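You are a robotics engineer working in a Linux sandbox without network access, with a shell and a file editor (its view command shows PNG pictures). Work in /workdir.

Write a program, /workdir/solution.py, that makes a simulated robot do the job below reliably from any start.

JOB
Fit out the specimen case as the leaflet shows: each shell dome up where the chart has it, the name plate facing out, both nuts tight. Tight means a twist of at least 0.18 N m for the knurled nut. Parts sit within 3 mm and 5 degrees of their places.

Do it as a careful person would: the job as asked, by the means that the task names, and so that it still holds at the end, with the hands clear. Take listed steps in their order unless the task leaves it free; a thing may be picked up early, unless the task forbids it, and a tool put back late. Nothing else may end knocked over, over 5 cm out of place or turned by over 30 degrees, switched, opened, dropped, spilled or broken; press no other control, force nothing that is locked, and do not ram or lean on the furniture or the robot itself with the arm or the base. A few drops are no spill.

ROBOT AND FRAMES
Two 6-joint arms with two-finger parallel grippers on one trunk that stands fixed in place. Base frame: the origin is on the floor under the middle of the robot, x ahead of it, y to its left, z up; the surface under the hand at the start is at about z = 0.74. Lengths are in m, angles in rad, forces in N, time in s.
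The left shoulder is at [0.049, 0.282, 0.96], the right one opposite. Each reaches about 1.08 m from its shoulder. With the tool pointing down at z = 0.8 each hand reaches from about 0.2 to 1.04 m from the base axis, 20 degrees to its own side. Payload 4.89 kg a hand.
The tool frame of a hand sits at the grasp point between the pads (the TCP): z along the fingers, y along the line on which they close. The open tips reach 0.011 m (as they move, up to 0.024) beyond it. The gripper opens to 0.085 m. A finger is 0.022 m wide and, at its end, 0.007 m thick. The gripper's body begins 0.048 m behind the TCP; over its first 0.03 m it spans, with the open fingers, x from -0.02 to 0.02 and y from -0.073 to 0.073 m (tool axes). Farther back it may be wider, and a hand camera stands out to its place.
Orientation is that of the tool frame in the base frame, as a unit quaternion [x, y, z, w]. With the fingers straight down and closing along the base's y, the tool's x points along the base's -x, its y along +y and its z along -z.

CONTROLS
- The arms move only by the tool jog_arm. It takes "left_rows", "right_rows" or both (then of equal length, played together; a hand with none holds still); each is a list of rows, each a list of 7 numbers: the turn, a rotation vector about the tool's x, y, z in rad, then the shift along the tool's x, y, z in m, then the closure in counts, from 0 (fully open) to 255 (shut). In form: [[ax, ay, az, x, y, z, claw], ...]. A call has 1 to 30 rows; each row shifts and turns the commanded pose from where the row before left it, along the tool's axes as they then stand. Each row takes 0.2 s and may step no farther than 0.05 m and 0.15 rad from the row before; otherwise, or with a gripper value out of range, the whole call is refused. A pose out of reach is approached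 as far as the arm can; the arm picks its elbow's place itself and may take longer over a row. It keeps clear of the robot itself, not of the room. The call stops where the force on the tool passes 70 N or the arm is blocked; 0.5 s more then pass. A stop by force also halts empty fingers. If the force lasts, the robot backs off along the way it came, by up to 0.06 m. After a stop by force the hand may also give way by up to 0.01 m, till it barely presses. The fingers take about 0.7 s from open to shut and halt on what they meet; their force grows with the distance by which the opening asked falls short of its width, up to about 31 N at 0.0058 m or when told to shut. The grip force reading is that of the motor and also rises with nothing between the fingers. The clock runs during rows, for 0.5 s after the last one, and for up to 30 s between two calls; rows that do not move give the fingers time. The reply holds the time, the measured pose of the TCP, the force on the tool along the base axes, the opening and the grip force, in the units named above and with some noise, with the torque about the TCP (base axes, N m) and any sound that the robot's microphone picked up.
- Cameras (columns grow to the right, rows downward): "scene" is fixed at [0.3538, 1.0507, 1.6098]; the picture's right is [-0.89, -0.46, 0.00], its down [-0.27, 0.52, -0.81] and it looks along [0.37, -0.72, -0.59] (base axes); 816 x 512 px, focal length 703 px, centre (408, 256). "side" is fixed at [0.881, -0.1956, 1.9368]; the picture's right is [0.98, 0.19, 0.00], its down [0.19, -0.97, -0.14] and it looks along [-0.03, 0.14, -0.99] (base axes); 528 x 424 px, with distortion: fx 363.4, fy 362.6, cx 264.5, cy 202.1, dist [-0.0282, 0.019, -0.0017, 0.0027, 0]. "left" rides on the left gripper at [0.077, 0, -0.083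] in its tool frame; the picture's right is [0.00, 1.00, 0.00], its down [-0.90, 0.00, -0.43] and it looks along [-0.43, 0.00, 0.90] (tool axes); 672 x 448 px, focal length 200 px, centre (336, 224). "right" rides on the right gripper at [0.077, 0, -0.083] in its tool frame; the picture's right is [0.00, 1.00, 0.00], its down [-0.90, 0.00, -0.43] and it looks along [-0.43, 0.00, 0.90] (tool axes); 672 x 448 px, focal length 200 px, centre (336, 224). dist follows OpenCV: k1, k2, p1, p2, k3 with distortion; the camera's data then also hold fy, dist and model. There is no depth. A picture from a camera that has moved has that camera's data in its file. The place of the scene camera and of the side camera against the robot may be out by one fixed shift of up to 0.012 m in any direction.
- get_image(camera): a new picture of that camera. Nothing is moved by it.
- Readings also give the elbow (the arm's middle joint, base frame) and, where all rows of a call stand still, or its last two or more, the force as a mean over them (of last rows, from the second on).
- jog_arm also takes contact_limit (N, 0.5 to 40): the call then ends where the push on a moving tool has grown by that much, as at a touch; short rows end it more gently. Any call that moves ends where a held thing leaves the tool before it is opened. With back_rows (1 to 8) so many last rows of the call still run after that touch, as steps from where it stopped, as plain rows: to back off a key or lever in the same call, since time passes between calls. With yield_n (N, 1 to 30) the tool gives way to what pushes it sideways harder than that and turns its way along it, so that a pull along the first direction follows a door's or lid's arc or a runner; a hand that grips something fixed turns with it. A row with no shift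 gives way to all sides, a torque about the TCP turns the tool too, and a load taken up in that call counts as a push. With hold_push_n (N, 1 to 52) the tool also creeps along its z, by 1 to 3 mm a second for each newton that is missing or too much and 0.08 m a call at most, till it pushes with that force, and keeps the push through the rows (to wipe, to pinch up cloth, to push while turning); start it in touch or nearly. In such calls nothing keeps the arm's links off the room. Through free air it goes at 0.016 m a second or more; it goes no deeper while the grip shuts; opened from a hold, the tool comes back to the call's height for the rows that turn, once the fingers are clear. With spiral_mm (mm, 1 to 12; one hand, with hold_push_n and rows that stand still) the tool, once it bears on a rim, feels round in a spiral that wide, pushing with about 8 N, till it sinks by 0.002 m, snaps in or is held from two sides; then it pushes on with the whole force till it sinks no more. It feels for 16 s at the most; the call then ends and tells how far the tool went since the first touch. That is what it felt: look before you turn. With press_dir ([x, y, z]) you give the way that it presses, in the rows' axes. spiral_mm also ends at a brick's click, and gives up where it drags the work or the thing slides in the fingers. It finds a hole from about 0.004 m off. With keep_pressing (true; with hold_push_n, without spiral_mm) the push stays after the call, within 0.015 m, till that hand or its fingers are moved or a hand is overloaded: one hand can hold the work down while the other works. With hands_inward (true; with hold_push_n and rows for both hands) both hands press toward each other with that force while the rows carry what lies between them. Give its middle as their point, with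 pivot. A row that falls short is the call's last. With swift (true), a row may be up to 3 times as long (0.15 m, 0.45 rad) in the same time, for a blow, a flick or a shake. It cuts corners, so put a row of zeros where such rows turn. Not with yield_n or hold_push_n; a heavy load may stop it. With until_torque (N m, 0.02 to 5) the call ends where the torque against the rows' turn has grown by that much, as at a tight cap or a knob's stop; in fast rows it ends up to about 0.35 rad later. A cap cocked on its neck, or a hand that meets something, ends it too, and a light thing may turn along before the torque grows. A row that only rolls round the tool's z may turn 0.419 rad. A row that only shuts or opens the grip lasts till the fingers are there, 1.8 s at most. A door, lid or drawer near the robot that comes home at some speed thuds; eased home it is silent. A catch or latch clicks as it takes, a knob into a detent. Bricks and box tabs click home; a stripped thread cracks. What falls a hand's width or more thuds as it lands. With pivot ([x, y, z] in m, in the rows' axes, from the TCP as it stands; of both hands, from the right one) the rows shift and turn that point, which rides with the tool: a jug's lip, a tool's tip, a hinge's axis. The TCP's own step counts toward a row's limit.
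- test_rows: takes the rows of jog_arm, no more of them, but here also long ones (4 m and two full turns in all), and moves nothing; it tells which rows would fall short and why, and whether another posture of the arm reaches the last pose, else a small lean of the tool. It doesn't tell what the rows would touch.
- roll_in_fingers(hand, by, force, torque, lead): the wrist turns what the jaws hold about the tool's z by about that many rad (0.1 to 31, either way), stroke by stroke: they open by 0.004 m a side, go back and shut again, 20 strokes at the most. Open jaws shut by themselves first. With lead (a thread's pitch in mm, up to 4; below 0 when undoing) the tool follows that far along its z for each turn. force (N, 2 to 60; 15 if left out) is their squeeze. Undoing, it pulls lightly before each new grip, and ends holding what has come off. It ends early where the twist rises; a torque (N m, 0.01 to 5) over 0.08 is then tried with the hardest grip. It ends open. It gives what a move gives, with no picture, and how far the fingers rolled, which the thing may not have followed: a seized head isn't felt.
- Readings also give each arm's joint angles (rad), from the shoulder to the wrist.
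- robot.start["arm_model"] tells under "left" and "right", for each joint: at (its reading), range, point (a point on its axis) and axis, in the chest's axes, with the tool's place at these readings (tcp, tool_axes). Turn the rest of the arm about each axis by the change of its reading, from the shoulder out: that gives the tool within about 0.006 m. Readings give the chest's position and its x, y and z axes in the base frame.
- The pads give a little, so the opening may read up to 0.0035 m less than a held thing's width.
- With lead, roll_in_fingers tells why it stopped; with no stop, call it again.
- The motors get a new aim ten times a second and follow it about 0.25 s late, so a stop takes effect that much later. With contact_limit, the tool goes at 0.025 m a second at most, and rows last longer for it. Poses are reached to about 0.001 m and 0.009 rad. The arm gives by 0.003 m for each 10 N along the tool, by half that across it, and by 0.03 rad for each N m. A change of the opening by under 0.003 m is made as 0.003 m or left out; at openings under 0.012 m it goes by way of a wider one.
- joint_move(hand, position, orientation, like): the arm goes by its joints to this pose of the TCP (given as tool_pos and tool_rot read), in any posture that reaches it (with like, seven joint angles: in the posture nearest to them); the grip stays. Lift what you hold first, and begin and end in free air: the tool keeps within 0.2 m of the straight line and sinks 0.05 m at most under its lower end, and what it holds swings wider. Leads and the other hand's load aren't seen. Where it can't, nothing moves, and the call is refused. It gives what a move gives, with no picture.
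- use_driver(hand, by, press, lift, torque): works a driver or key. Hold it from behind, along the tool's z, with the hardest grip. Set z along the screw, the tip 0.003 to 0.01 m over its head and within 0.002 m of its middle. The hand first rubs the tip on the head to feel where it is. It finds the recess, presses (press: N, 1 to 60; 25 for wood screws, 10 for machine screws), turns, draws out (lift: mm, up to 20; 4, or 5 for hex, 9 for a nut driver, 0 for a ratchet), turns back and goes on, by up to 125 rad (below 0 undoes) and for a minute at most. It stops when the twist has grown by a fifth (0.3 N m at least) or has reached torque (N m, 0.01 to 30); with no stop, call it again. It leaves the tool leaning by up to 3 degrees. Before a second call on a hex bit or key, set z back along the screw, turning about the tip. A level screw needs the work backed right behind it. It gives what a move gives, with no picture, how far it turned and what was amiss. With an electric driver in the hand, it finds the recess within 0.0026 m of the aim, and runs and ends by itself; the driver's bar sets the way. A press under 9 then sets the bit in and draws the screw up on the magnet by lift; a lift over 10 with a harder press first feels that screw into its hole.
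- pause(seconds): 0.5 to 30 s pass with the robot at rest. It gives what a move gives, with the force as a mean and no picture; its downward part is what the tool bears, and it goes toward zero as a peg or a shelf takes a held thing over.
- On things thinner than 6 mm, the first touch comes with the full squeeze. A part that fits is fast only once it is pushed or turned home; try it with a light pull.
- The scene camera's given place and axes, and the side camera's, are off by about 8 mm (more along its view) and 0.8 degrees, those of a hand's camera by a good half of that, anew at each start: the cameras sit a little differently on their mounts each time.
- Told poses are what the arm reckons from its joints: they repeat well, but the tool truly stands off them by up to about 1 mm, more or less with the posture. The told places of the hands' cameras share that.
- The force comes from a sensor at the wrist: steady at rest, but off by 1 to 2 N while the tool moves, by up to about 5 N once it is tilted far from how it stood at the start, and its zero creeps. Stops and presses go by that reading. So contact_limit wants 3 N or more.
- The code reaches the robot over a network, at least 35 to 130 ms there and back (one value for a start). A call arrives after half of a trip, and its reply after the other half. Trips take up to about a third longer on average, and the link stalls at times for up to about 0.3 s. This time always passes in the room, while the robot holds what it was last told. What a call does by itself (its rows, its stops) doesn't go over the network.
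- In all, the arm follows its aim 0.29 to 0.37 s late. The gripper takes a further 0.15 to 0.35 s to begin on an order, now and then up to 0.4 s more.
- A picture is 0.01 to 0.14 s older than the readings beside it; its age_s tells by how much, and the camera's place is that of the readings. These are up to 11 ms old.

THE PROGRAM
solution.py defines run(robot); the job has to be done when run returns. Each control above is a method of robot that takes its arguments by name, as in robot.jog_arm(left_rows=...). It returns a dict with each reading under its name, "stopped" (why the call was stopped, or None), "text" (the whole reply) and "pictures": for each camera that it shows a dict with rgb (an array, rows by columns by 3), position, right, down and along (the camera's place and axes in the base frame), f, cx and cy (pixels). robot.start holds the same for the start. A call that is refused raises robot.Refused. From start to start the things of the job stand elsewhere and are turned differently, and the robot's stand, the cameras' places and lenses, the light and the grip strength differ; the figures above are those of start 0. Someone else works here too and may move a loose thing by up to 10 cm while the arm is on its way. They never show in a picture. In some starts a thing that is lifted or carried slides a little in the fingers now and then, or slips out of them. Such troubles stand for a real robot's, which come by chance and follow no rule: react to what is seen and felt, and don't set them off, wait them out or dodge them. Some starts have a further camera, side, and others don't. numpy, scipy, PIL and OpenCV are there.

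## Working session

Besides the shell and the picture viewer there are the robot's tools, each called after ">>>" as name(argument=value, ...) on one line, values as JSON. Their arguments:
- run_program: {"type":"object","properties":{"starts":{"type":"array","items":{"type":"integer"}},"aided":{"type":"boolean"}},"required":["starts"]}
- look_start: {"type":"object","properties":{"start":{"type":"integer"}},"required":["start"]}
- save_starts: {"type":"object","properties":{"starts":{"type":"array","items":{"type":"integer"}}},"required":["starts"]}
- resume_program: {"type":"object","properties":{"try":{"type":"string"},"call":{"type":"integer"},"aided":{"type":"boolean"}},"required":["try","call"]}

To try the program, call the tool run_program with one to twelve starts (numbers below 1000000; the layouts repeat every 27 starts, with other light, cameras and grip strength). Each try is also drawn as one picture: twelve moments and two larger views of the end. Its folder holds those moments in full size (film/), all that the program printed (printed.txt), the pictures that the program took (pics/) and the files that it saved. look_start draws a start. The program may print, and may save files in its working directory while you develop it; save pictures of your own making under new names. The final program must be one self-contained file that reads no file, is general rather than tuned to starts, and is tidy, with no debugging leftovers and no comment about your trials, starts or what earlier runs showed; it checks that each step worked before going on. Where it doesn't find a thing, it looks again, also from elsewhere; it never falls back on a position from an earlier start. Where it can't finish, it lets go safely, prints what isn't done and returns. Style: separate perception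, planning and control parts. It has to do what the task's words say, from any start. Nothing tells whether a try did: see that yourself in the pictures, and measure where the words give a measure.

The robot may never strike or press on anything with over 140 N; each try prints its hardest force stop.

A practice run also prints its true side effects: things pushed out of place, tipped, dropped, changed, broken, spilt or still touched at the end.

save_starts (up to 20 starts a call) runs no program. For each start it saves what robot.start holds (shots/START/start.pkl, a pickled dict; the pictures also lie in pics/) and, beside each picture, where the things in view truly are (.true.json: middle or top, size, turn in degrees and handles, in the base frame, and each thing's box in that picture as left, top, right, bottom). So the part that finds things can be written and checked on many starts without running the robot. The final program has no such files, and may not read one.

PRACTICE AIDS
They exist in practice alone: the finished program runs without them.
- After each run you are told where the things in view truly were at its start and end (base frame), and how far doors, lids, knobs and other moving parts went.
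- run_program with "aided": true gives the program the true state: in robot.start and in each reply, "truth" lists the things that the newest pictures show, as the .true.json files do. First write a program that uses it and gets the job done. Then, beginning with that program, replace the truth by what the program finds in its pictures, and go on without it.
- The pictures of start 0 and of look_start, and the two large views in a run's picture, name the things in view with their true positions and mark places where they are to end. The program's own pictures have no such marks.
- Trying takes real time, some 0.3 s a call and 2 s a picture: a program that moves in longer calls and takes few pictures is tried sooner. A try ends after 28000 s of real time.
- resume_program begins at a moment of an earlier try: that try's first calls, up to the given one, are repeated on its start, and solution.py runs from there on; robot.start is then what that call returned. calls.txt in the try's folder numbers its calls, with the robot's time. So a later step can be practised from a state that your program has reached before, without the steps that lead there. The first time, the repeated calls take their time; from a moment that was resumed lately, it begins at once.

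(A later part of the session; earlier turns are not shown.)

```bash
cd /workdir/dev; cat src/f_ctl.py src/z_debug.py; cat lg.sh
```

```text
# ======================================================================================
# Control
# ======================================================================================


class Trouble(Exception):
    """A step didn't work."""


class Hand:
    """One arm with its gripper and camera.

    Jogs are relative, so the commanded pose is tracked in `aim`. The body that the fingers hold is the `load`;
    its pose follows the hand until it is let go or lost.
    """

    DEAD_BAND = np.array([0.0007] * 3 + [0.006] * 3)

    def __init__(self, robot, side):
        self.robot, self.side, self.camera = robot, side, Camera()
        self.load = self.last_load = self.in_hand = None
        self._read(robot.start)
        self.aim, self.opening = self.pose, self.gap

    def _read(self, reply):
        rotation = Rotation.from_quat(reply[f"{self.side}_tool_rot"]).as_matrix()
        self.pose = rigid(rotation, reply[f"{self.side}_tool_pos"])
        self.gap, self.squeeze = reply[f"{self.side}_finger_gap"], reply[f"{self.side}_finger_force"]
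        self.joints = reply[f"{self.side}_joint angles"]
        if self.load:
            self.load.pose = self.pose @ self.in_hand
            if not self.pinching or "left the tool" in (reply["stopped"] or ""):
                self.load = None

    def _call(self, control, **arguments):
        """Returns why the call was stopped, or None."""
        try:
            reply = control(**arguments)
        except self.robot.Refused as refusal:
            raise Trouble(f"the robot refused: {refusal}") from refusal
        self._read(reply)
        return reply["stopped"]

    def offset_from(self, pose):
        """The measured pose less the given one: three shifts and three turns, in the base's axes."""
        return np.r_[self.pose[:3, 3] - pose[:3, 3], turn_vector(self.pose[:3, :3] @ pose[:3, :3].T)]

    def _jog(self, way, **options):
        """Plays a way that begins at the aim. Returns why it was stopped, or None."""
        claw = int(np.clip(round((0.0853 - self.opening) / 0.000333), 0, 255))
        steps = [inverse(start) @ end for start, end in zip(way, way[1:])]
        rows = [[*map(float, turn_vector(step[:3, :3])), *map(float, step[:3, 3]), claw] for step in steps]
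        stopped = self._call(self.robot.jog_arm, **{f"{self.side}_rows": rows}, **options)
        aim = way[-1]
        if stopped:
            passed = way_through(way, 0.0005)
            aim = min(passed, key=lambda pose: np.linalg.norm(self.offset_from(pose) * (1, 1, 1, 0.1, 0.1, 0.1)))
        offset = self.offset_from(aim)
        offset -= np.clip(offset, -self.DEAD_BAND, self.DEAD_BAND)
        self.aim = rigid(turn(offset[3:]) @ aim[:3, :3], aim[:3, 3] + offset[:3])
        return stopped

    def move(self, *poses, step=0.04, **options):
        """Goes through the poses in straight lines. Returns why it was stopped, or None."""
        way = way_through([self.aim, *poses], step)[1:]
        for first in range(0, len(way), 28):
            stopped = self._jog([self.aim] + way[first:first + 28], **options)
            if stopped:
                return stopped
        return None

    def go(self, *poses, step=0.04):
        """A move through free air, which nothing should stop."""
        stopped = self.move(*poses, step=step)
        if stopped:
            raise Trouble(f"the {self.side} hand was {stopped}")

    def rise(self, height, step=0.04):
        self.go(raised(self.aim, height), step=step)

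    def travel(self, pose, z=CLEAR_Z, step=0.04):
        self.go(*over_the_top(self.side, self.aim, pose, z), step=step)

    def tool_at(self, place):
        """The pose of the tool that brings its load to that place."""
        return place @ inverse(self.in_hand)

    def carry(self, end, way=None):
        """Takes the load along a way, or else above all that stands on the table, and feels its way down to the end."""
        self.check_hold()
        z = CARRY_Z + end[2, 3] - (end @ self.in_hand)[2, 3]
        self.go(*(way or over_the_top(self.side, self.aim, end, z)[:-1]), step=0.02)
        self.check_hold()
        if np.linalg.norm((end - self.aim)[:3, 3]) > 2 * MM and self.touch(end, 8, 0.005):
            self.rise(0.003)
        self.check_hold()

    def touch(self, pose, limit=4.0, step=0.0025):
        """Feels its way toward the pose. Returns how far short of it the hand ended."""
        stopped = self.move(pose, step=step, contact_limit=limit)
        return float(np.linalg.norm(self.offset_from(pose)[:3])) if stopped else 0.0

    def set_opening(self, opening):
        self.opening = opening
        if self._jog([self.aim, self.aim]):
            self._jog([self.aim, self.aim])

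    @property
    def pinching(self):
        return self.opening == 0 and self.gap > 1.5 * MM

    def grasp(self, body, least, most):
        """Shuts the fingers on a body, whose width between them has to lie within these bounds."""
        self.set_opening(0)
        if not least < self.gap < most:
            self.set_opening(min(self.gap + 0.008, OPEN))
            raise Trouble(f"the {self.side} hand missed its grip")
        self.load = self.last_load = body
        self.in_hand = inverse(self.pose) @ body.pose

    def check_hold(self):
        if not self.load:
            raise Trouble(f"the {self.side} hand lost what it held")

    def load_is_at(self, pose):
        """Corrects the grip by what was seen or felt."""
        self.check_hold()
        self.load.pose, self.in_hand = pose, inverse(self.pose) @ pose

    def screw(self, angle, lead, torque):
        """Turns what the jaws hold, stroke by stroke, and ends open. Returns whether the twist stopped it."""
        self.load = None
        stopped = self._call(self.robot.roll_in_fingers, hand=self.side, by=angle, lead=lead, torque=torque)
        self.aim, self.opening = self.pose, self.gap
        return any(word in (stopped or "") for word in ("torque", "too hard"))

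    def unwind(self):
        """Rolls the upright tool back to yaw 0, the way round that the wrist allows."""
        shares = np.linspace(0, 1, 15) * (self.joints[0] - self.joints[-1])
        self._jog([self.aim @ flat(0, 0, share) for share in shares])

    def look(self):
        picture = self.robot.get_image(camera=self.side)["pictures"][self.side]
        return View(picture, self.camera, self.pose[:3, 3], self.gap)


import pickle,os,traceback
def ps(p): return '(%.1f %.1f %.1f yaw %.2f)'%(*(p[:3,3]*1000),yaw_of(p)/DEG)
def ms(c):
    d=inverse(CAMERA_MOUNT)@c.mount;return np.round(np.r_[d[:3,3],turn_vector(d[:3,:3])]*1000,1)
class Spy:
    def __init__(s,r): s.r=r;s.start=r.start;s.Refused=r.Refused;s.n=CALL0;s.truth=None;s.log=open('log.txt','w')
    def __getattr__(s,name):
        def f(**kw):
            o=getattr(s.r,name)(**kw);s.n+=1
            if o.get('pictures'): s.truth=o.get('truth')
            side='left' if 'left_rows' in kw or kw.get('hand')=='left' else 'right'
            if name not in('get_image','test_rows'):
                print(s.n,name,side,len(kw.get(side+'_rows',[])),{k:v for k,v in kw.items() if 'rows' not in k},'t',o['time'],o[side+'_tool_pos'],o[side+'_tool_rot'],'F',o[side+'_ft_force'],'M',o[side+'_moment'],'gap',o[side+'_finger_gap'],o[side+'_finger_force'],o['stopped'],'|',' '.join(l for l in o['text'].split('\n') if not l.startswith(('left_','right_','chest','time'))),file=s.log,flush=True)
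            else: print(s.n,name,kw.get('camera'),file=s.log,flush=True)
            return o
        return f
_print=print
def fmt(x):
    if isinstance(x,(float,np.floating)): return '%.2f'%x
    if isinstance(x,np.ndarray): return str(np.round(x,2))
    return str(x)
def note(*a):
    if a and a[0] is not None: _print('   #',*map(fmt,a),file=SPY[0].log,flush=True)
def print(*a,**k):
    if 'file' not in k and SPY: _print('   #!',*a,file=SPY[0].log,flush=True);a=(SPY[0].n,)+a
    _print(*a,**k)
SPY=[]
_look=Hand.look
def _look2(self):
    v=_look(self);v.n=SPY[0].n
    pickle.dump(dict(rgb=v.rgb.astype(np.uint8),tool=v.tool,mount=v.camera.mount,gap=self.gap,side=self.side,truth=SPY[0].truth),open('v%04d.pkl'%v.n,'wb'));return v
Hand.look=_look2
def dump(job):
    bodies=[]
    def d(o):
        if isinstance(o,Body):
            if not any(o is b for b in bodies): bodies.append(o)
            return ('Body',([k for k,v in globals().items() if v is o.shape]+[o.shape.boxes])[0],o.pose,o.freedom,[o is b for b in bodies].index(True))
        if isinstance(o,Hand): return ('Hand',o.aim,o.opening,o.camera.mount)
        if isinstance(o,list): return ('list',[d(x) for x in o])
        if isinstance(o,dict): return ('dict',{getattr(k,'name',k):d(x) for k,x in o.items()})
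        if isinstance(o,Piece): return ('piece',o.name)
        if isinstance(o,set): return ('raw',set())
        return ('raw',o)
    return {k:d(v) for k,v in vars(job).items()}
BODIES={}
def undump(d,old=None):
    P={**SHELLS,**{n.name:n for n in NUTS}}
    if d[0]=='Body': return BODIES.setdefault(d[4],Body(globals()[d[1]] if isinstance(d[1],str) else Shape(np.zeros((0,3)),np.zeros((0,3)),d[1]),d[2],d[3]))
    if d[0]=='Hand': old.aim,old.opening,old.camera.mount=d[1:];return old
    if d[0]=='list': return [undump(x) for x in d[1]]
    if d[0]=='dict': return {P.get(k,k):undump(x) for k,x in d[1].items()}
    if d[0]=='piece': return P[d[1]]
    return d[1]
def _cp(job,name):
    pickle.dump((SPY[0].n,dump(job)),open('state_%s.pkl'%name.replace(' ','_'),'wb'));note('DONE',name)
Job.checkpoint=_cp
def _true(job,piece,pose):
    for t in SPY[0].truth or []:
        if t['name']==piece.name:
            P=flat(*t['centre'][:2],t['yaw']*DEG,t['foot_top_z'][0]);return 'TRUE '+ps(inverse(job.case.pose)@P)+' tilt %s'%t['tilt']
    return ''
Job.true=_true
def final(job,name='final'):
    import json
    o=SPY[0].get_image(camera='scene');json.dump(o.get('truth'),open(name+'.json','w'))
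def run(robot):
    SPY.clear();BODIES.clear();SPY.append(Spy(robot));job=Job(SPY[0])
    if STATE:
        import base64
        for k,d in pickle.loads(base64.b64decode(STATE)).items(): setattr(job,k,undump(d,getattr(job,k,None)))
    try:
        for st in STAGES:
            if '\n' in st: exec(st,dict(globals(),job=job,self=job,R=job.right,L=job.left));continue
            first,last=st.replace('_',' ').split(':');on=not first;stop=False
            for stage,steps in job.stages().items():
                if 'shells' in stage and job.case is None: continue
                todo=[]
                for s in steps():
                    on=on or s[0]==first
                    if on and not stop: todo.append(s)
                    stop=stop or s[0]==last
                undone=job.finish(todo)
                if undone:
                    print('FAILED',undone)
                    if stage[:4] in('find','brin','cali') or stage=='the lid': break
                if stage=='checking the shells' and todo: job.park(job.left);final(job,'open')
                if stop: break
        for h in (job.left,job.right): job.park(h)
        final(job)
    except Exception: print(traceback.format_exc()[-700:])
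#!/bin/bash
# lg.sh run from to [width]
f=$(ls -d /workdir/runs/$1*|head -1)/log.txt
awk -v a=$2 -v b=$3 '{ if ($1 ~ /^[0-9]+$/) n=$1; if (n>=a && n<=b) print }' $f | sed -e 's/jog_arm //' -e "s/{'contact_limit': \([0-9.]*\)}/cl\1/" -e 's/ {}//' -e 's/ t [0-9.]* / /' -e 's/ M \[[^]]*\]//' -e 's/stopped in row \([0-9]*\) ([a-z]* hand): the force on the tool changed.*/TOUCH \1/' -e 's/stopped in row \([0-9]*\) ([a-z]* hand): the/STOP \1/' -e 's/ None.*//' -e 's/, /,/g' | cut -c1-${4:-150}
```

```bash
cd /workdir/dev; cat src/e_plan.py
```

```text
# ======================================================================================
# Planning
# ======================================================================================

SIDES = {"left": 1, "right": -1}
TOOL_DOWN = np.diag([-1.0, 1.0, -1.0])
OPEN = 0.085
CLEAR_Z = TABLE + 0.09
CARRY_Z = TABLE + STUD_TOP + 0.01
TALLEST_SHELL = max(shell.height for shell in SHELLS.values()) * MM
CAMERA_BACK = CAMERA_MOUNT[0, 3]


def tool_pose(x, y, z, yaw=0.0, lean=0.0):
    """Fingers down. At yaw 0 they close along y and the camera is on the robot's side; a lean points them ahead."""
    return rigid(turn(yaw * UP) @ turn((0, -lean, 0)) @ TOOL_DOWN, (x, y, z))


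def tool_yaw(pose):
    return np.arctan2(-pose[0, 1], pose[1, 1])


def shoulder(side):
    return np.array([0.06, 0.42 * SIDES[side], 0.96])


def within_reach(side, pose):
    """Whether the upper arm and the forearm together span the way to the wrist, and the wrist can roll so far."""
    wrist = pose[:3, 3] - 0.242 * pose[:3, 2] - shoulder(side)
    bearing = np.arctan2(wrist[1], wrist[0]) + SIDES[side] * np.arcsin(0.134 / max(np.hypot(*wrist[:2]), 0.14))
    outward, sideways = turn(bearing * UP).T[:2]
    offset = np.cross(pose[:3, 2], sideways)
    span = wrist - 0.1 * offset / np.linalg.norm(offset)
    return np.hypot(span @ outward, span[2]) < 0.808 and abs(tool_yaw(pose) - bearing) < 165 * DEG


def pulled_in(side, pose):
    """The pose, moved toward the shoulder as far as reach demands."""
    inward = np.r_[shoulder(side)[:2] - pose[:2, 3], 0]
    for share in np.arange(0, 0.5, 0.002):
        if within_reach(side, shifted(pose, share * inward)):
            return shifted(pose, share * inward)
    return pose


def look_pose(side, place, height, yaw=0.0, lean=0.0):
    """The camera about that high over the place."""
    x, y = place[:2, 3] + CAMERA_BACK * np.array([np.cos(yaw), np.sin(yaw)])
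    return pulled_in(side, tool_pose(x, y, TABLE + height + CAMERA_MOUNT[2, 3], yaw, lean))


def grip_at(x, y, z, yaw, lean, gap):
    """The tool in a thing's frame, with the lowest edge of its fingertips at that height."""
    tips = tool_pose(x, y, z + FINGER_HALF_WIDTH * abs(np.sin(lean)), yaw, lean)
    return shifted(tips, -tip_reach(gap) * tips[:3, 2])


def squared(pose, yaw=-90 * DEG):
    """The pose of a thing that looks the same from both ends, taken the way round that is nearer to the yaw."""
    return pose if abs(wrap(yaw_of(pose) - yaw)) <= 90 * DEG else pose @ flat(0, 0, np.pi)


def first_in_reach(side, grips, poses, lift=0.02):
    """The first grip with which the hand reaches the thing in all these poses, and a little above them."""
    for grip in grips:
        if all(within_reach(side, raised(pose @ grip, height)) for pose in poses for height in (0, lift)):
            return grip
    return None


LEANS = np.arange(0, 36, 3) * DEG


def knob_grips():
    """For a squared lid."""
    return [grip_at(0, 0, 7 * MM, 90 * DEG, lean, 22 * MM) for lean in LEANS]


def swayed(grip):
    """A grip on a strip, and the same swayed to either side about the fingertips, for a little more reach."""
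    tips = rigid(position=apply(grip, (0, 0, 0.02)))
    return [tips @ nudge((0, 0, 0, sway * DEG, 0, 0)) @ inverse(tips) @ grip for sway in (0, 3, -3, 5, -5, 7, -7, 9, -9)]


def face_grip(strip, along=0.0, yaw=0.0, lean=0.0):
    """By the faces of a standing strip, as low as its seat allows."""
    return grip_at(along, 0, PLATE_HEIGHT - 7 * MM if strip.shape is PLATE else 9 * MM, yaw, lean, 5 * MM)


OFF_CENTRE = 17 * MM
HAND_OVER = rigid(turn((45 * DEG, 0, 0)), (0.72, 0, TABLE + 0.11))


def edge_grips(strip, face):
    """Across a lying strip, with room left for a grip off its centre: the tool, and the strip once it is squeezed."""
    half, thick, height = strip.shape.boxes[0, 1]
    pose = strip.pose @ face.frame
    deviations = sorted(product((0, 9, -9, 18, -18), repeat=3), key=lambda angles: np.abs(angles) @ (2, 1, 2))
    for x in (-23 * MM, -45 * MM, 57 * MM)[:1 if strip.shape is PLATE else 3]:
        middle = flat(x * face.frame[0, 0], 0, 0, -thick)
        for sway, lean, twist in np.array(deviations) * DEG:
            settled = pose @ middle @ nudge((0, 0, 0, sway - pose[2, 1] / 2, 0, twist))
            grip = first_in_reach("right", [grip_at(0, 0, -thick, 0, lean, height)], [settled], 0.03)
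            if grip is not None:
                yield settled @ grip, settled @ inverse(face.frame @ middle)
                break


def wall_grips():
    """For the near wall of a squared case, left of its middle."""
    return [grip_at(x * MM, -74 * MM, 22 * MM, 0, lean, 11 * MM) for lean in LEANS for x in (-52, -72)]


def lid_parking(case_start, case_now):
    """A place for the lid behind the case, on the ground that the case has left free."""
    start, now = squared(case_start), squared(case_now)
    corners = np.array([(x, -0.078, 0) for x in (-0.182, 0.182)])
    for share in np.arange(0.5, 1.001, 0.02):
        place = flat(*((1 - share) * now[:2, 3] + share * start[:2, 3]),
                     (1 - share) * yaw_of(now) + share * yaw_of(start), TABLE)
        if apply(inverse(now) @ place, corners)[:, 1].min() > 0.1:
            break
    return place


def clearance(points, bodies):
    """The level distance of each point from the nearest of the bodies."""
    least = np.full(len(points), np.inf)
    for body in bodies:
        local, (low, high) = apply(inverse(body.pose), points)[:, :2], body.shape.boxes[0, :, :2]
        least = np.minimum(least, np.linalg.norm(local - np.clip(local, low, high), axis=1))
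    return least


def reaches_upright(side, place):
    return all(within_reach(side, tool_pose(*place[:2, 3], TABLE + z)) for z in (0.02, 0.1))


def bearing_of(side, place):
    x, y = place[:2, 3] - shoulder(side)[:2]
    return np.arctan2(y, x)


def least_lean(side, place):
    """How far the hand must lean to reach the place."""
    for lean in np.arange(0, 46, 3) * DEG:
        pose = flat(*place[:2, 3], 0, TABLE) @ grip_at(0.008 * (lean > 0), 0, 0, bearing_of(side, place), lean, 0.04)
        if reaches_upright(side, place) or lean and all(within_reach(side, raised(pose, z)) for z in (0, 0.04)):
            break
    return lean


DIAGONAL = 41 * DEG


def closing_yaws(piece):
    """The tool's yaws against a piece with which the fingers hold it firmly."""
    if piece.arms:
        return np.pi / 2 + np.arange(piece.arms) * np.pi / piece.arms
    return np.arange(0, 1 if piece.oblong else 180, 3) * DEG


def span_of(piece, pose, frame):
    """Where a piece begins and ends along the y of a frame."""
    outline = apply(inverse(frame) @ pose, np.c_[piece.outline(), np.zeros(60)])
    return outline[:, 1].min(), outline[:, 1].max()


@dataclass
class Pinch:
    """How to take a piece: the tool, with the shut fingertips on the ground, and the opening to go down with.

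    `room` is the least space between a finger and the piece, and `settled` the piece's pose once it is squeezed.
    """
    tool: np.ndarray
    width: float
    opening: float
    room: float
    settled: np.ndarray


def table_pinch(side, piece, pose, obstacles):
    lean = least_lean(side, pose)
    yaws = bearing_of(side, pose) + np.array([0, -15, 15]) * DEG if lean else yaw_of(pose) + closing_yaws(piece)
    options = []
    for yaw in wrap(yaws, np.pi):
        frame = flat(*pose[:2, 3], yaw, pose[2, 3])
        low, high = span_of(piece, pose, frame)
        tool = frame @ grip_at(0.005 * (lean > 0), (low + high) / 2, 0, 0, lean, high - low)
        fingers = [(x, y, 0) for x in (-0.011, 0.011) for y in (low - 0.02, high + 0.02)]
        merit = min(clearance(apply(frame, fingers), obstacles).min(), 0.01) - 0.001 * abs(yaw)
        options.append((merit + within_reach(side, raised(tool, 0.04)), Pinch(tool, high - low, high - low + 0.012, 0.006, pose)))
    return max(options, key=itemgetter(0))[1]


def cell_pinch(shell, pose, cell):
    """The fingers keep clear of the walls of the cell and, as far as that allows, of the shell."""
    off, options = inverse(cell) @ pose, []
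    for angle in np.arange(0, 180, 3) * DEG:
        yaw, twist = yaw_of(off) + angle, min(wrap(angle - closing_yaws(shell), np.pi), key=abs)
        over = flat(*off[:2, 3], yaw, off[2, 3])
        low, high = span_of(shell, off, over)
        middle, lopsided = apply(over, (0, (low + high) / 2, 0)), np.mean(span_of(shell, off @ flat(0, 0, twist), over))
        for opening in np.arange(24, 48) * MM:
            corners = [(s * x, opening / 2 + y, 0) for x, y in ((0.011, 0.007), (0.007, 0.0135)) for s in (1, -1)]
            play = CELL_HALF - 1.1 * MM - abs(apply(flat(0, 0, yaw), corners)[:, :2]).max(axis=0)
            if play.min() > 0 and abs(twist) < 50 * DEG:
                frame = flat(*np.clip(middle[:2], -play, play), yaw, off[2, 3])
                aside, across, _ = apply(inverse(frame), middle)
                room = (opening - high + low) / 2 - abs(across)
                merit = min(room, 3 * MM) - 0.4 * max(abs(aside) - 2 * MM, 0) - 5 * MM * abs(twist)
                settled = frame @ flat(aside, -lopsided, twist - angle)
                options.append((merit, cell @ frame, high - low, opening, room, cell @ settled))
    _, frame, width, *rest = max(options, key=itemgetter(0))
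    return Pinch(squared(frame, 0) @ grip_at(0, 0, 0, 0, 0, width), width, *rest)


RAKE_GAP = 16 * MM


def rake_way(side, piece, pose, obstacles):
    """The tool behind a far piece and at the end of a clear lane that leads to upright reach, or None."""
    behind, best, most = piece.length * MM / 2 + 0.017, None, 0.02
    for angle in np.array([0, -15, 15, -30, 30, -45, 45]) * DEG:
        frame = flat(*pose[:2, 3], bearing_of(side, pose) + angle, pose[2, 3])
        grip = first_in_reach(side, [grip_at(behind, 0, 0, 0, lean, RAKE_GAP) for lean in LEANS], [frame], 0.04)
        for length in np.arange(0.03, 0.2, 0.01):
            end = frame @ flat(-length, 0)
            lane = apply(frame, np.c_[np.linspace(-length, behind, 20), np.zeros((20, 2))])
            room = min(clearance(lane, obstacles).min(), clearance(lane[:1], obstacles)[0] - 0.015, 0.04)
            if grip is not None and room > most + MM and reaches_upright(side, end @ flat(0.025, 0)):
                best, most = (frame @ grip, end @ flat(-0.006, 0) @ grip), room
    return best


def tool_for(place, in_hand, yaw):
    """The upright tool, turned to that yaw, such that what it holds is at the place."""
    pose = rigid(turn(yaw * UP) @ TOOL_DOWN)
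    return shifted(pose, place[:3, 3] - (pose @ in_hand)[:3, 3])


def free_spot(sides, near, obstacles, room):
    """A place on the table that these hands reach upright, with that much room round it if that can be."""
    points = Grid((0.67, -0.6), (0.9, 0.54), 0.01).points(TABLE).reshape(-1, 3)
    merit = np.minimum(clearance(points, obstacles), room) - 0.03 * np.linalg.norm(points - near[:3, 3], axis=1)
    return next(rigid(position=point) for point in points[np.argsort(-merit)]
                if all(reaches_upright(side, rigid(position=point + (0.02, 0, 0))) for side in sides))


MOST_LEAN, LAYING_LEAN = 45 * DEG, 72 * DEG


def turning_grip(shell, pose, obstacles):
    """The left tool on the rim of an overturned shell, leaning so that laying the hand over rights it; or None."""
    tilt = tilt_of(pose)
    lean = np.clip(tilt - LAYING_LEAN - 20 * DEG, 0, MOST_LEAN)
    if tilt < 150 * DEG:
        yaws = wrap(np.arctan2(-pose[1, 2], -pose[0, 2]) + np.array([0, -15, 15]) * DEG)
    else:
        yaws = sorted(wrap(yaw_of(pose) + np.r_[closing_yaws(shell), closing_yaws(shell) + np.pi]), key=abs)
    low = max(pose[2, 3] - TABLE - 8 * MM * np.cos(lean) - FINGER_HALF_WIDTH * np.sin(lean), 1.5 * MM)
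    sweep = [(-0.18 * np.sin(lean), 0, 0), (-0.12 * np.sin(lean), 0, 0), (-0.02, 0.04, 0), (-0.02, -0.04, 0)]
    best, most = None, 0.015
    for yaw in yaws:
        frame = flat(*pose[:2, 3], yaw, TABLE)
        tool = frame @ grip_at(8 * MM * np.sin(lean), 0, low, 0, lean, shell.width * MM)
        room = min(clearance(apply(frame, sweep), obstacles).min(), 0.035)
        if room > most and all(within_reach("left", raised(tool, height)) for height in (0, 0.06)):
            best, most = tool, room
    return best


def laying_pose(near, obstacles):
    """The left tool laid over to its own side, camera up, with the fingertips on the table where there is room."""
    points = Grid((0.76, 0.3), (0.86, 0.5), 0.01).points(TABLE).reshape(-1, 3)
    room = np.min([clearance(points + (0, y, 0), obstacles) for y in np.arange(0, 0.3, 0.03)], axis=0)
    x, y, _ = points[np.argmax(np.minimum(room, 0.09) - 0.03 * np.linalg.norm(points - near[:3, 3], axis=1))]
    return grip_at(x, y, TABLE, 90 * DEG, -LAYING_LEAN, 0.03)


def lane_to(goal, start, case):
    """Poses that lead round the back of the case to the goal, so that a load passes over little of what is fitted."""
    frame = squared(case)
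    (x0, y0, _), (x1, y1, _) = apply(inverse(frame), [start[:3, 3], goal[:3, 3]])
    outside = abs(x0) > 0.184
    corners = [(np.sign(x0) * 0.245, 0.14)] * int(outside and y0 < 0.14) + [(x1, 0.14)] * int(outside or y0 > 0.08)
    return [shifted(goal, frame[:3, :2] @ (x - x1, y - y1)) for x, y in corners]


def filling_order(case, pieces):
    """The row nearer to the robot comes first, from the right. Far shells wait until the others are out of their way."""
    def rank(shell):
        x, y, _ = (inverse(squared(case)) @ case @ cell_seat(shell.name))[:3, 3]
        return shell in pieces and least_lean("left", pieces[shell].pose) > 0, y > 0, -x

    return sorted(SHELLS.values(), key=rank)


def plate_by_corner(x, y, z, lean):
    """The name plate in the frame of the case, by a lower corner that dips and that is tipped toward the wall."""
    return rigid(turn((4 * DEG, 0, 0)) @ turn((0, lean, 0)), (x, y, z)) @ flat(-30 * MM, 0)


MOST_TORQUE = 0.28


def nut_torque(squeeze):
    """Well over the twist that counts as tight, but under that at which fingers of this strength slip."""
    return float(np.clip(0.0105 * squeeze, 0.2, MOST_TORQUE))


def spiral(pose, radius, sink):
    """A way that rubs round the pose in widening turns, sinks meanwhile, and ends in the middle."""
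    shares = np.sqrt(np.arange(1, 41) / 40)
    turns = [(radius * k * np.cos(6 * np.pi * k), radius * k * np.sin(6 * np.pi * k), -sink * k * k) for k in shares]
    return [shifted(pose, shift) for shift in turns] + [raised(pose, -sink)]


def between(start, end, share):
    """A pose on the way; the yaw goes the plain way, never round the back."""
    yaws = tool_yaw(start), tool_yaw(end)
    first, last = (turn(-yaw * UP) @ pose[:3, :3] for yaw, pose in zip(yaws, (start, end)))
    rotation = turn((yaws[0] + share * (yaws[1] - yaws[0])) * UP) @ first @ turn(share * turn_vector(first.T @ last))
    return rigid(rotation, start[:3, 3] + share * (end[:3, 3] - start[:3, 3]))


def way_through(poses, step):
    """The poses, with more between them, so that no step is longer than the rows of a jog may be."""
    way = [poses[0]]
    for start, end in zip(poses, poses[1:]):
        angle = abs(tool_yaw(end) - tool_yaw(start)) + np.arccos(np.clip(start[:3, 2] @ end[:3, 2], -1, 1))
        count = int(max(np.linalg.norm(end[:3, 3] - start[:3, 3]) / step, angle / min(0.14, 4 * step))) + 1
        way += [between(start, end, (k + 1) / count) for k in range(count)]
    return way


def over_the_top(side, start, end, z=CLEAR_Z):
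    """Up, across above all that stands on the table, and down to the end."""
    rise = [pulled_in(side, at_height(start, max(z, start[2, 3])))]
    if start[2, 3] < z and distance(start, rise[0]) > 0:
        rise.insert(0, pulled_in(side, raised(start, 0.02)))
    return rise + [pulled_in(side, at_height(end, max(z, end[2, 3]))), end]


def low_way(side, poses, in_hand, obstacles):
    """A way over the poses along which a small load stays just above what it passes."""
    way = [pulled_in(side, at_height(pose, TABLE + 0.08)) for pose in way_through(poses, 0.02)]
    points = np.array([(pose @ in_hand)[:3, 3] for pose in way])
    tops = np.max([(body.pose[2, 3] + body.shape.boxes[0, 1, 2]) * (clearance(points, [body]) < 0.05)
                   for body in obstacles], axis=0).clip(TABLE + TALLEST_SHELL)
    ramps = (tops - np.linalg.norm(points[:, None, :2] - points[:, :2], axis=2)).max(axis=1)
    return [raised(pose, z + 0.008 - point[2]) for pose, z, point in zip(way, ramps, points)]


def misplacement(piece, pose, place):
    """How far a piece is from its place, as a share of what the job allows. A star's middle is in some doubt."""
    angle = wrap(yaw_of(inverse(place) @ pose), np.pi) * piece.oblong
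    return max((distance(pose, place) + 1.1 * MM * bool(piece.arms)) / (3 * MM), abs(angle) / (5 * DEG))


def levelled(pose):
    return flat(pose[0, 3], pose[1, 3], yaw_of(pose), pose[2, 3])
```

```bash
cd /workdir/dev; ls ../runs | tail -14; cut -c1-170 ../runs/036_start220/printed.txt | head -90
```

```text
035_start210
035_start211
036_start212
036_start213
036_start214
036_start215
036_start216
036_start217
036_start218
036_start219
036_start220
036_start221
036_start222
036_start223
182 placing the wedge clam: the left hand was stopped in row 8 (left hand): the held thing left the tool; the commanded pose is now the measured one
192 placing the wedge clam: the fingers met something beside the wedge clam
436 placing the wedge clam: the left hand was stopped in row 22 (left hand): the held thing left the tool; the commanded pose is now the measured one
540 placing the wedge clam: the wedge clam didn't come to its place
627 placing the wedge clam: the wedge clam didn't come to its place
712 placing the wedge clam: the wedge clam didn't come to its place
714 FAILED ['placing the wedge clam']
784 checking the wedge clam: the wedge clam is not where it was
880 checking the wedge clam: the wedge clam didn't come to its place
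970 checking the wedge clam: the wedge clam didn't come to its place
1043 checking the wedge clam: the wedge clam didn't come to its place
1115 checking the wedge clam: the wedge clam didn't come to its place
1186 checking the wedge clam: the wedge clam didn't come to its place
1188 FAILED ['checking the wedge clam']
1212 first nut: the first nut is not where it was
1232 first nut: the first nut wasn't found
1236 second nut: the second nut is not where it was
1256 second nut: the second nut wasn't found
1276 first nut: the first nut wasn't found
1296 first nut: the first nut wasn't found
1316 second nut: the second nut wasn't found
1336 second nut: the second nut wasn't found
1356 first nut: the first nut wasn't found
1376 first nut: the first nut wasn't found
1396 second nut: the second nut wasn't found
1416 second nut: the second nut wasn't found
1418 FAILED ['first nut', 'second nut']
```

```bash
cd /workdir/dev; ./lg.sh 036_start220 160 215 170 | grep -v "^[0-9]* get_image" | head -90
```

```text
160 right 1 [0.7326,-0.1461,0.8159] [-0.023,1.0,0.002,-0.003] F [0.3,-0.5,-0.7] gap 0.0048 31.2
   # refit case False (710.1 -49.5 739.7 yaw -87.12) 0.82 253 moved 0.26
   # part (-0.4 0.1 33.9 yaw -0.22) 0.81 52 grip (18.1 -0.2 34.0 yaw 179.95) tilt [ 0.02 -0.14]
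162 right 2 [0.7332,-0.1455,0.8109] [-0.023,1.0,0.001,-0.004] F [-0.3,-0.3,0.5] gap 0.0048 31.1
163 right 28 [0.7323,-0.1453,0.8082] [-0.023,1.0,0.004,0.0] F [3.0,0.0,0.4] gap 0.0048 31.1
164 right 13 [0.7329,-0.146,0.8066] [-0.024,1.0,0.003,0.0] F [1.2,-2.5,-0.9] gap 0.0048 31.0
165 right 8 cl8 [0.7323,-0.1457,0.7821] [-0.024,1.0,0.004,0.0] F [0.3,-0.4,0.3] gap 0.0048 31.4 TOUCH 8
   # left -0.01 grip (17.4 0.3 34.1 yaw 179.87)
166 right 1 [0.7323,-0.1458,0.782] [-0.024,1.0,0.004,0.0] F [0.1,-0.6,-0.2] gap 0.016 0.0
167 right 2 [0.7322,-0.1458,0.822] [-0.024,1.0,0.004,0.0] F [0.1,-0.3,-1.2] gap 0.016 0.1
   # DONE short divider 4
168 right 13 [0.558,-0.4993,0.9794] [0.002,1.0,0.0,0.001] F [0.1,0.7,-0.1] gap 0.0848 0.1
169 left 14 [0.879,0.1507,0.9182] [0.001,1.0,0.0,-0.002] F [-0.5,0.1,0.5] gap 0.0848 0.0
171 left 9 [0.8609,0.4007,0.9489] [0.0,1.0,-0.001,-0.001] F [-0.4,-0.1,0.1] gap 0.0848 0.0
173 left 6 [0.7401,0.3104,0.9202] [0.001,1.0,0.0,-0.001] F [-0.3,0.1,0.6] gap 0.0848 0.0
   # found False fan scallop (758.0 322.0 740.0 yaw 0.00) young paua (972.0 180.0 740.0 yaw 0.00) rock mussel (926.0 452.0 740.0 yaw 0.00) ribbed cockle (816.0 240.0 740.
   # DONE search
175 left 9 [0.9061,0.5002,0.8211] [0.001,1.0,-0.001,-0.002] F [-0.8,0.1,0.4] gap 0.0848 0.1
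   # sight wedge clam 0.02 (830.4 504.0 740.0 yaw 127.00) 1.04 in case (-546.7 148.0 0.0 yaw -145.88) 
177 left 9 [0.8301,0.5045,0.7918] [0.446,0.895,0.001,-0.002] F [-0.1,0.4,0.7] gap 0.0408 0.1
178 left 14 cl3 [0.83,0.5043,0.7627] [0.446,0.895,0.001,-0.001] F [0.1,0.6,1.1] gap 0.0408 0.0 TOUCH 14
   # down width 29.00 opening 41.00 room 6.00 high 0.65 yaw -53.00
179 left 1 [0.8301,0.5043,0.764] [0.446,0.895,0.002,-0.001] F [-0.4,0.1,0.5] gap 0.0408 0.0
180 left 1 [0.8301,0.5043,0.7642] [0.446,0.895,0.002,-0.001] F [-0.3,0.3,0.5] gap 0.0284 33.5
   # gap 28.40
181 left 28 [0.8494,-0.0122,0.7976] [0.636,0.772,-0.002,0.001] F [-0.5,0.2,0.0] gap 0.0284 34.8
182 left 18 [0.8031,-0.1049,0.8096] [0.68,0.733,0.001,-0.001] F [-0.6,0.7,0.1] gap 0.0 20.4 STOP 8 held thing left the tool; the commanded pose is now the measured one | 
   #! placing the wedge clam: the left hand was STOP 8 held thing left the tool; the commanded pose is now the measured one
183 left 1 [0.803,-0.105,0.8097] [0.68,0.733,0.0,0.0] F [-0.5,0.5,0.0] gap 0.0 21.3
184 left 1 [0.8011,-0.1038,0.8291] [0.68,0.733,0.0,0.0] F [-0.1,-0.5,-0.1] gap 0.0 20.5
185 right 1 [0.5582,-0.4992,0.9793] [0.002,1.0,-0.001,0.001] F [0.5,-0.1,-0.4] gap 0.0848 0.0
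186 left 19 [0.5603,0.5008,0.9802] [0.002,1.0,0.0,-0.003] F [0.2,-0.8,0.2] gap 0.0848 0.2
187 right 16 [0.88,-0.1055,0.8206] [0.001,1.0,-0.001,0.001] F [0.5,-0.6,-0.4] gap 0.0848 0.0
   # sight wedge clam 0.02 (805.9 -79.3 749.1 yaw 86.00) 0.77 in case (34.7 94.2 9.1 yaw 173.12) 
189 right 3 [0.883,-0.0796,0.8222] [0.002,1.0,-0.001,0.001] F [0.0,-0.4,0.7] gap 0.0848 0.1
   # sight wedge clam 0.02 (806.3 -78.5 749.1 yaw 86.00) 0.71 in case (33.9 94.6 9.1 yaw 173.12) 
191 right 13 [0.8071,-0.0788,0.7999] [-0.682,0.731,0.001,-0.002] F [-1.7,-1.7,15.9] gap 0.042 2.5
192 right 17 cl3 [0.807,-0.0787,0.7999] [-0.683,0.731,0.004,-0.004] F [-0.4,-0.8,2.3] gap 0.0411 0.2 TOUCH 2
   # down width 29.00 opening 41.00 room 6.00 high 37.83 yaw 86.00
   #! placing the wedge clam: the fingers met something beside the wedge clam
193 left 1 [0.5604,0.5006,0.9801] [0.002,1.0,0.001,-0.003] F [-0.6,0.1,0.0] gap 0.0848 0.0
194 right 1 [0.8066,-0.0791,0.8297] [-0.683,0.731,-0.002,-0.002] F [0.0,-1.1,-0.5] gap 0.0411 0.0
195 right 13 [0.7381,-0.4221,0.9299] [0.002,1.0,-0.002,0.004] F [0.4,-0.9,0.1] gap 0.0848 0.0
197 right 8 [0.8785,-0.6024,0.9503] [0.001,1.0,-0.001,0.002] F [0.1,-0.2,-0.4] gap 0.0848 0.1
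199 right 6 [0.7395,-0.6219,0.9301] [0.001,1.0,-0.001,0.003] F [0.8,-0.4,-0.3] gap 0.0848 0.0
201 right 13 [0.8994,-0.2423,0.9801] [0.001,1.0,-0.002,0.003] F [0.0,-1.2,-0.7] gap 0.0848 0.1
203 right 13 [0.5591,-0.5,0.9782] [0.001,1.0,-0.001,0.003] F [0.7,-0.3,0.1] gap 0.0848 0.0
204 left 14 [0.8788,0.1497,0.9175] [0.002,1.0,0.001,-0.003] F [-0.7,0.4,0.3] gap 0.0848 0.0
206 left 9 [0.8608,0.4005,0.9499] [0.002,1.0,0.0,-0.003] F [-0.2,0.0,-0.2] gap 0.0848 0.0
208 left 6 [0.7407,0.3106,0.9207] [0.002,1.0,0.001,-0.003] F [-0.4,0.8,0.1] gap 0.0848 0.0
210 left 11 [0.8139,-0.0204,0.9801] [0.002,1.0,0.001,-0.003] F [-0.3,0.3,-0.3] gap 0.0848 0.1
   # found True fan scallop (756.0 320.0 740.0 yaw 0.00) young paua (970.0 176.0 740.0 yaw 0.00) rock mussel (926.0 450.0 740.0 yaw 0.00) ribbed cockle (816.0 244.0 740.0
212 left 12 [0.9256,0.2961,0.8221] [0.002,1.0,0.0,-0.003] F [-0.5,0.1,0.6] gap 0.0848 0.0
   # sight violet snail 0.02 (854.5 300.5 740.0 yaw 0.00) 1.19 in case (-342.3 161.8 0.0 yaw 87.12) TRUE (-341.7 162.3 0.0 yaw -93.88) tilt 0
214 left 4 [0.8547,0.3006,0.792] [0.002,1.0,0.0,-0.003] F [-0.2,0.0,0.4] gap 0.0428 0.0
215 left 14 cl3 [0.8547,0.3005,0.7623] [0.002,1.0,0.0,-0.003] F [-0.4,0.1,1.3] gap 0.0428 0.0 TOUCH 14
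   # down width 31.00 opening 43.00 room 6.00 high 0.42 yaw -0.00
```

```bash
cd /workdir/dev; ./lg.sh 036_start220 405 545 150 | grep "#" | head -70; echo ......; ./lg.sh 036_start220 1188 1240 190 | grep "#" | head -40; ls ../runs/036_start220 | grep -v "^v" | head -50
```

```text
   # refit case False (710.2 -49.3 740.2 yaw -87.30) 0.88 179 moved 0.24
   # sight young paua 0.02 (742.8 17.6 748.0 yaw 92.00) 1.31 in case (-65.3 35.8 8.0 yaw 179.30) TRUE (-65.7 36.0 8.0 yaw 179.30) tilt 0
   # DONE placing the young paua
   # sight wedge clam 0.02 (731.2 -543.2 740.0 yaw 87.00) 0.85 in case (494.3 -2.3 0.0 yaw 174.30) 
   # down width 29.00 opening 41.00 room 6.00 high 0.46 yaw 87.00
   # gap 26.00
   # put 4.02 25.70
   # sight wedge clam 0.02 (693.5 198.3 740.0 yaw 135.00) 0.72 in case (-248.1 -5.0 0.0 yaw -137.70) 
   # INSPECTED wedge clam 430 (693.5 198.3 740.0 yaw 135.00)
   # attitude wedge clam (700.1 188.6 755.1 yaw 108.75) tilt 160.00 
   #! placing the wedge clam: the left hand was STOP 22 held thing left the tool; the commanded pose is now the measured one
   # sight wedge clam 0.02 (733.4 352.5 749.1 yaw 86.00) 0.19 in case (-400.3 42.2 9.1 yaw 173.30) 
   # sight wedge clam 0.11 (770.2 226.5 740.0 yaw 96.00) 0.95 in case (-272.7 73.0 0.0 yaw -176.70) 
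   # sight wedge clam 0.02 (766.2 238.9 740.0 yaw 125.00) 0.75 in case (-285.3 69.6 0.0 yaw -147.70) 
   # sight wedge clam 0.02 (763.4 230.1 740.0 yaw 27.00) 0.79 in case (-276.6 66.4 0.0 yaw 114.30) 
   # INSPECTED wedge clam 453 (763.4 230.1 740.0 yaw 27.00)
   # attitude wedge clam (770.9 232.9 740.0 yaw 96.00) tilt 0.00 
   # sight wedge clam 0.02 (764.2 230.1 740.0 yaw 28.00) 0.78 in case (-276.6 67.2 0.0 yaw 115.30) 
   # down width 29.00 opening 41.00 room 6.00 high 0.43 yaw 28.00
   # gap 25.70
   # refit case False (710.3 -49.9 739.4 yaw -87.11) 0.82 103 moved 0.56
   # put 4.31 25.70
   # refit case False (710.7 -49.5 739.6 yaw -87.24) 0.85 264 moved 0.50
   # sight wedge clam 0.02 (683.7 -168.0 748.0 yaw 76.00) 0.75 in case (117.1 -32.7 8.0 yaw 163.24) 
   # refit case False (710.9 -49.5 739.8 yaw -87.27) 0.84 259 moved 0.22
   # sight wedge clam 0.02 (678.5 -168.8 748.0 yaw 118.00) 0.75 in case (117.7 -38.1 8.0 yaw -154.73) 
   # down width 29.00 opening 35.00 room 2.89 high 0.56 yaw -62.00
   # gap 25.20
   # put 4.02 25.20
   # refit case False (710.8 -49.5 740.0 yaw -87.28) 0.86 264 moved 0.17
   # sight wedge clam 0.02 (687.7 -192.2 748.0 yaw 134.00) 0.81 in case (141.4 -29.8 8.0 yaw -138.72) 
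   # refit case False (710.8 -49.3 739.9 yaw -87.27) 0.89 263 moved 0.23
   # sight wedge clam 0.02 (688.9 -191.8 748.0 yaw 142.00) 0.77 in case (141.2 -28.7 8.0 yaw -130.73) 
   # down width 29.80 opening 37.00 room 2.82 high 0.49 yaw -50.00
   # gap 25.70
   # put 3.75 25.70
   # refit case False (710.7 -49.4 739.6 yaw -87.27) 0.86 264 moved 0.18
   # sight wedge clam 0.02 (676.3 -166.7 748.0 yaw 136.00) 0.74 in case (115.6 -39.9 8.0 yaw -136.73) 
   # refit case False (710.9 -49.4 740.1 yaw -87.28) 0.85 266 moved 0.21
   # sight wedge clam 0.02 (677.9 -167.5 748.0 yaw 128.00) 0.77 in case (116.4 -38.6 8.0 yaw -144.72) 
   # down width 29.45 opening 36.00 room 3.04 high 0.47 yaw -61.00
   # gap 25.20
   # put 3.97 25.20
   # refit case False (710.9 -49.4 739.7 yaw -87.29) 0.86 264 moved 0.03
   # sight wedge clam 0.02 (687.5 -192.1 748.0 yaw 138.00) 0.80 in case (141.5 -30.1 8.0 yaw -134.71) 
   # refit case False (710.8 -49.7 739.6 yaw -87.27) 0.87 263 moved 0.32
   # sight wedge clam 0.02 (687.5 -182.5 748.0 yaw 44.00) 0.79 in case (131.6 -29.6 8.0 yaw 131.27) 
   # down width 29.00 opening 36.00 room 2.73 high 0.46 yaw 44.00
   # gap 26.00
   # put 4.16 26.00
   # refit case False (710.7 -49.3 739.8 yaw -87.27) 0.86 264 moved 0.38
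   # sight wedge clam 0.02 (687.1 -192.5 748.0 yaw 145.00) 0.81 in case (141.9 -30.4 8.0 yaw -127.73) 
   # refit case False (710.9 -49.6 739.6 yaw -87.28) 0.87 265 moved 0.40
   # sight wedge clam 0.02 (687.1 -192.5 748.0 yaw 139.00) 0.80 in case (141.6 -30.6 8.0 yaw -133.72) 
   # down width 30.22 opening 38.00 room 3.04 high 0.65 yaw -56.00
   # gap 26.00
   # put 4.21 26.00
   #! placing the wedge clam: the wedge clam didn't come to its place
   # refit case False (710.8 -49.3 739.9 yaw -87.27) 0.85 262 moved 0.39
   # sight wedge clam 0.02 (679.8 -167.8 748.0 yaw 110.00) 0.74 in case (116.9 -36.6 8.0 yaw -162.73) 
......
   #! FAILED ['checking the wedge clam']
   # refit lid False (900.5 -79.7 739.9 yaw -90.26) 0.93 267 moved 0.75
   # refit case False (712.2 -50.2 740.2 yaw -86.98) 0.82 233 moved 0.23
   # part (0.6 0.5 21.6 yaw 0.08) 0.90 197 grip (0.3 0.2 30.5 yaw -89.76) tilt [ 0.03 -0.12]
   # lid (0.5 0.6 1.1 yaw 0.06)
   # DONE lid
   # found False first nut (916.0 -319.0 740.0 yaw 0.00) second nut (953.5 -316.0 740.0 yaw 0.00)
   # sight first nut 0.02 (916.3 -313.4 748.0 yaw 0.00) 0.49 in case (273.5 189.9 8.0 yaw 86.98) 
   # sight first nut 0.11 (916.3 -313.4 748.0 yaw 0.00) 0.49 in case (273.5 189.9 8.0 yaw 86.98) 
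   #! first nut: the first nut is not where it was
   # found True
   #! first nut: the first nut wasn't found
   # sight second nut 0.02 (916.6 -313.5 748.0 yaw 0.00) 0.47 in case (273.7 190.2 8.0 yaw 86.98) 
   # sight second nut 0.11 (916.6 -313.5 748.0 yaw 0.00) 0.47 in case (273.7 190.2 8.0 yaw 86.98) 
   #! second nut: the second nut is not where it was
calls.txt
film
film.png
final.json
log.txt
open.json
pics
printed.txt
solution.py
state_case.pkl
state_checking_the_cushion_star.pkl
state_checking_the_fan_scallop.pkl
state_checking_the_ribbed_cockle.pkl
state_checking_the_rock_mussel.pkl
state_checking_the_sea_urchin.pkl
state_checking_the_spotted_cowrie.pkl
state_checking_the_turban_snail.pkl
state_checking_the_violet_snail.pkl
state_checking_the_young_paua.pkl
state_finished_case.pkl
state_left_camera.pkl
state_lid.pkl
state_long_divider.pkl
state_name_plate.pkl
state_placing_the_cushion_star.pkl
state_placing_the_fan_scallop.pkl
state_placing_the_ribbed_cockle.pkl
state_placing_the_rock_mussel.pkl
state_placing_the_sea_urchin.pkl
state_placing_the_spotted_cowrie.pkl
state_placing_the_turban_snail.pkl
state_placing_the_violet_snail.pkl
state_placing_the_young_paua.pkl
state_right_camera.pkl
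state_search.pkl
state_short_divider_1.pkl
state_short_divider_2.pkl
state_short_divider_3.pkl
state_short_divider_4.pkl
state_survey.pkl
```

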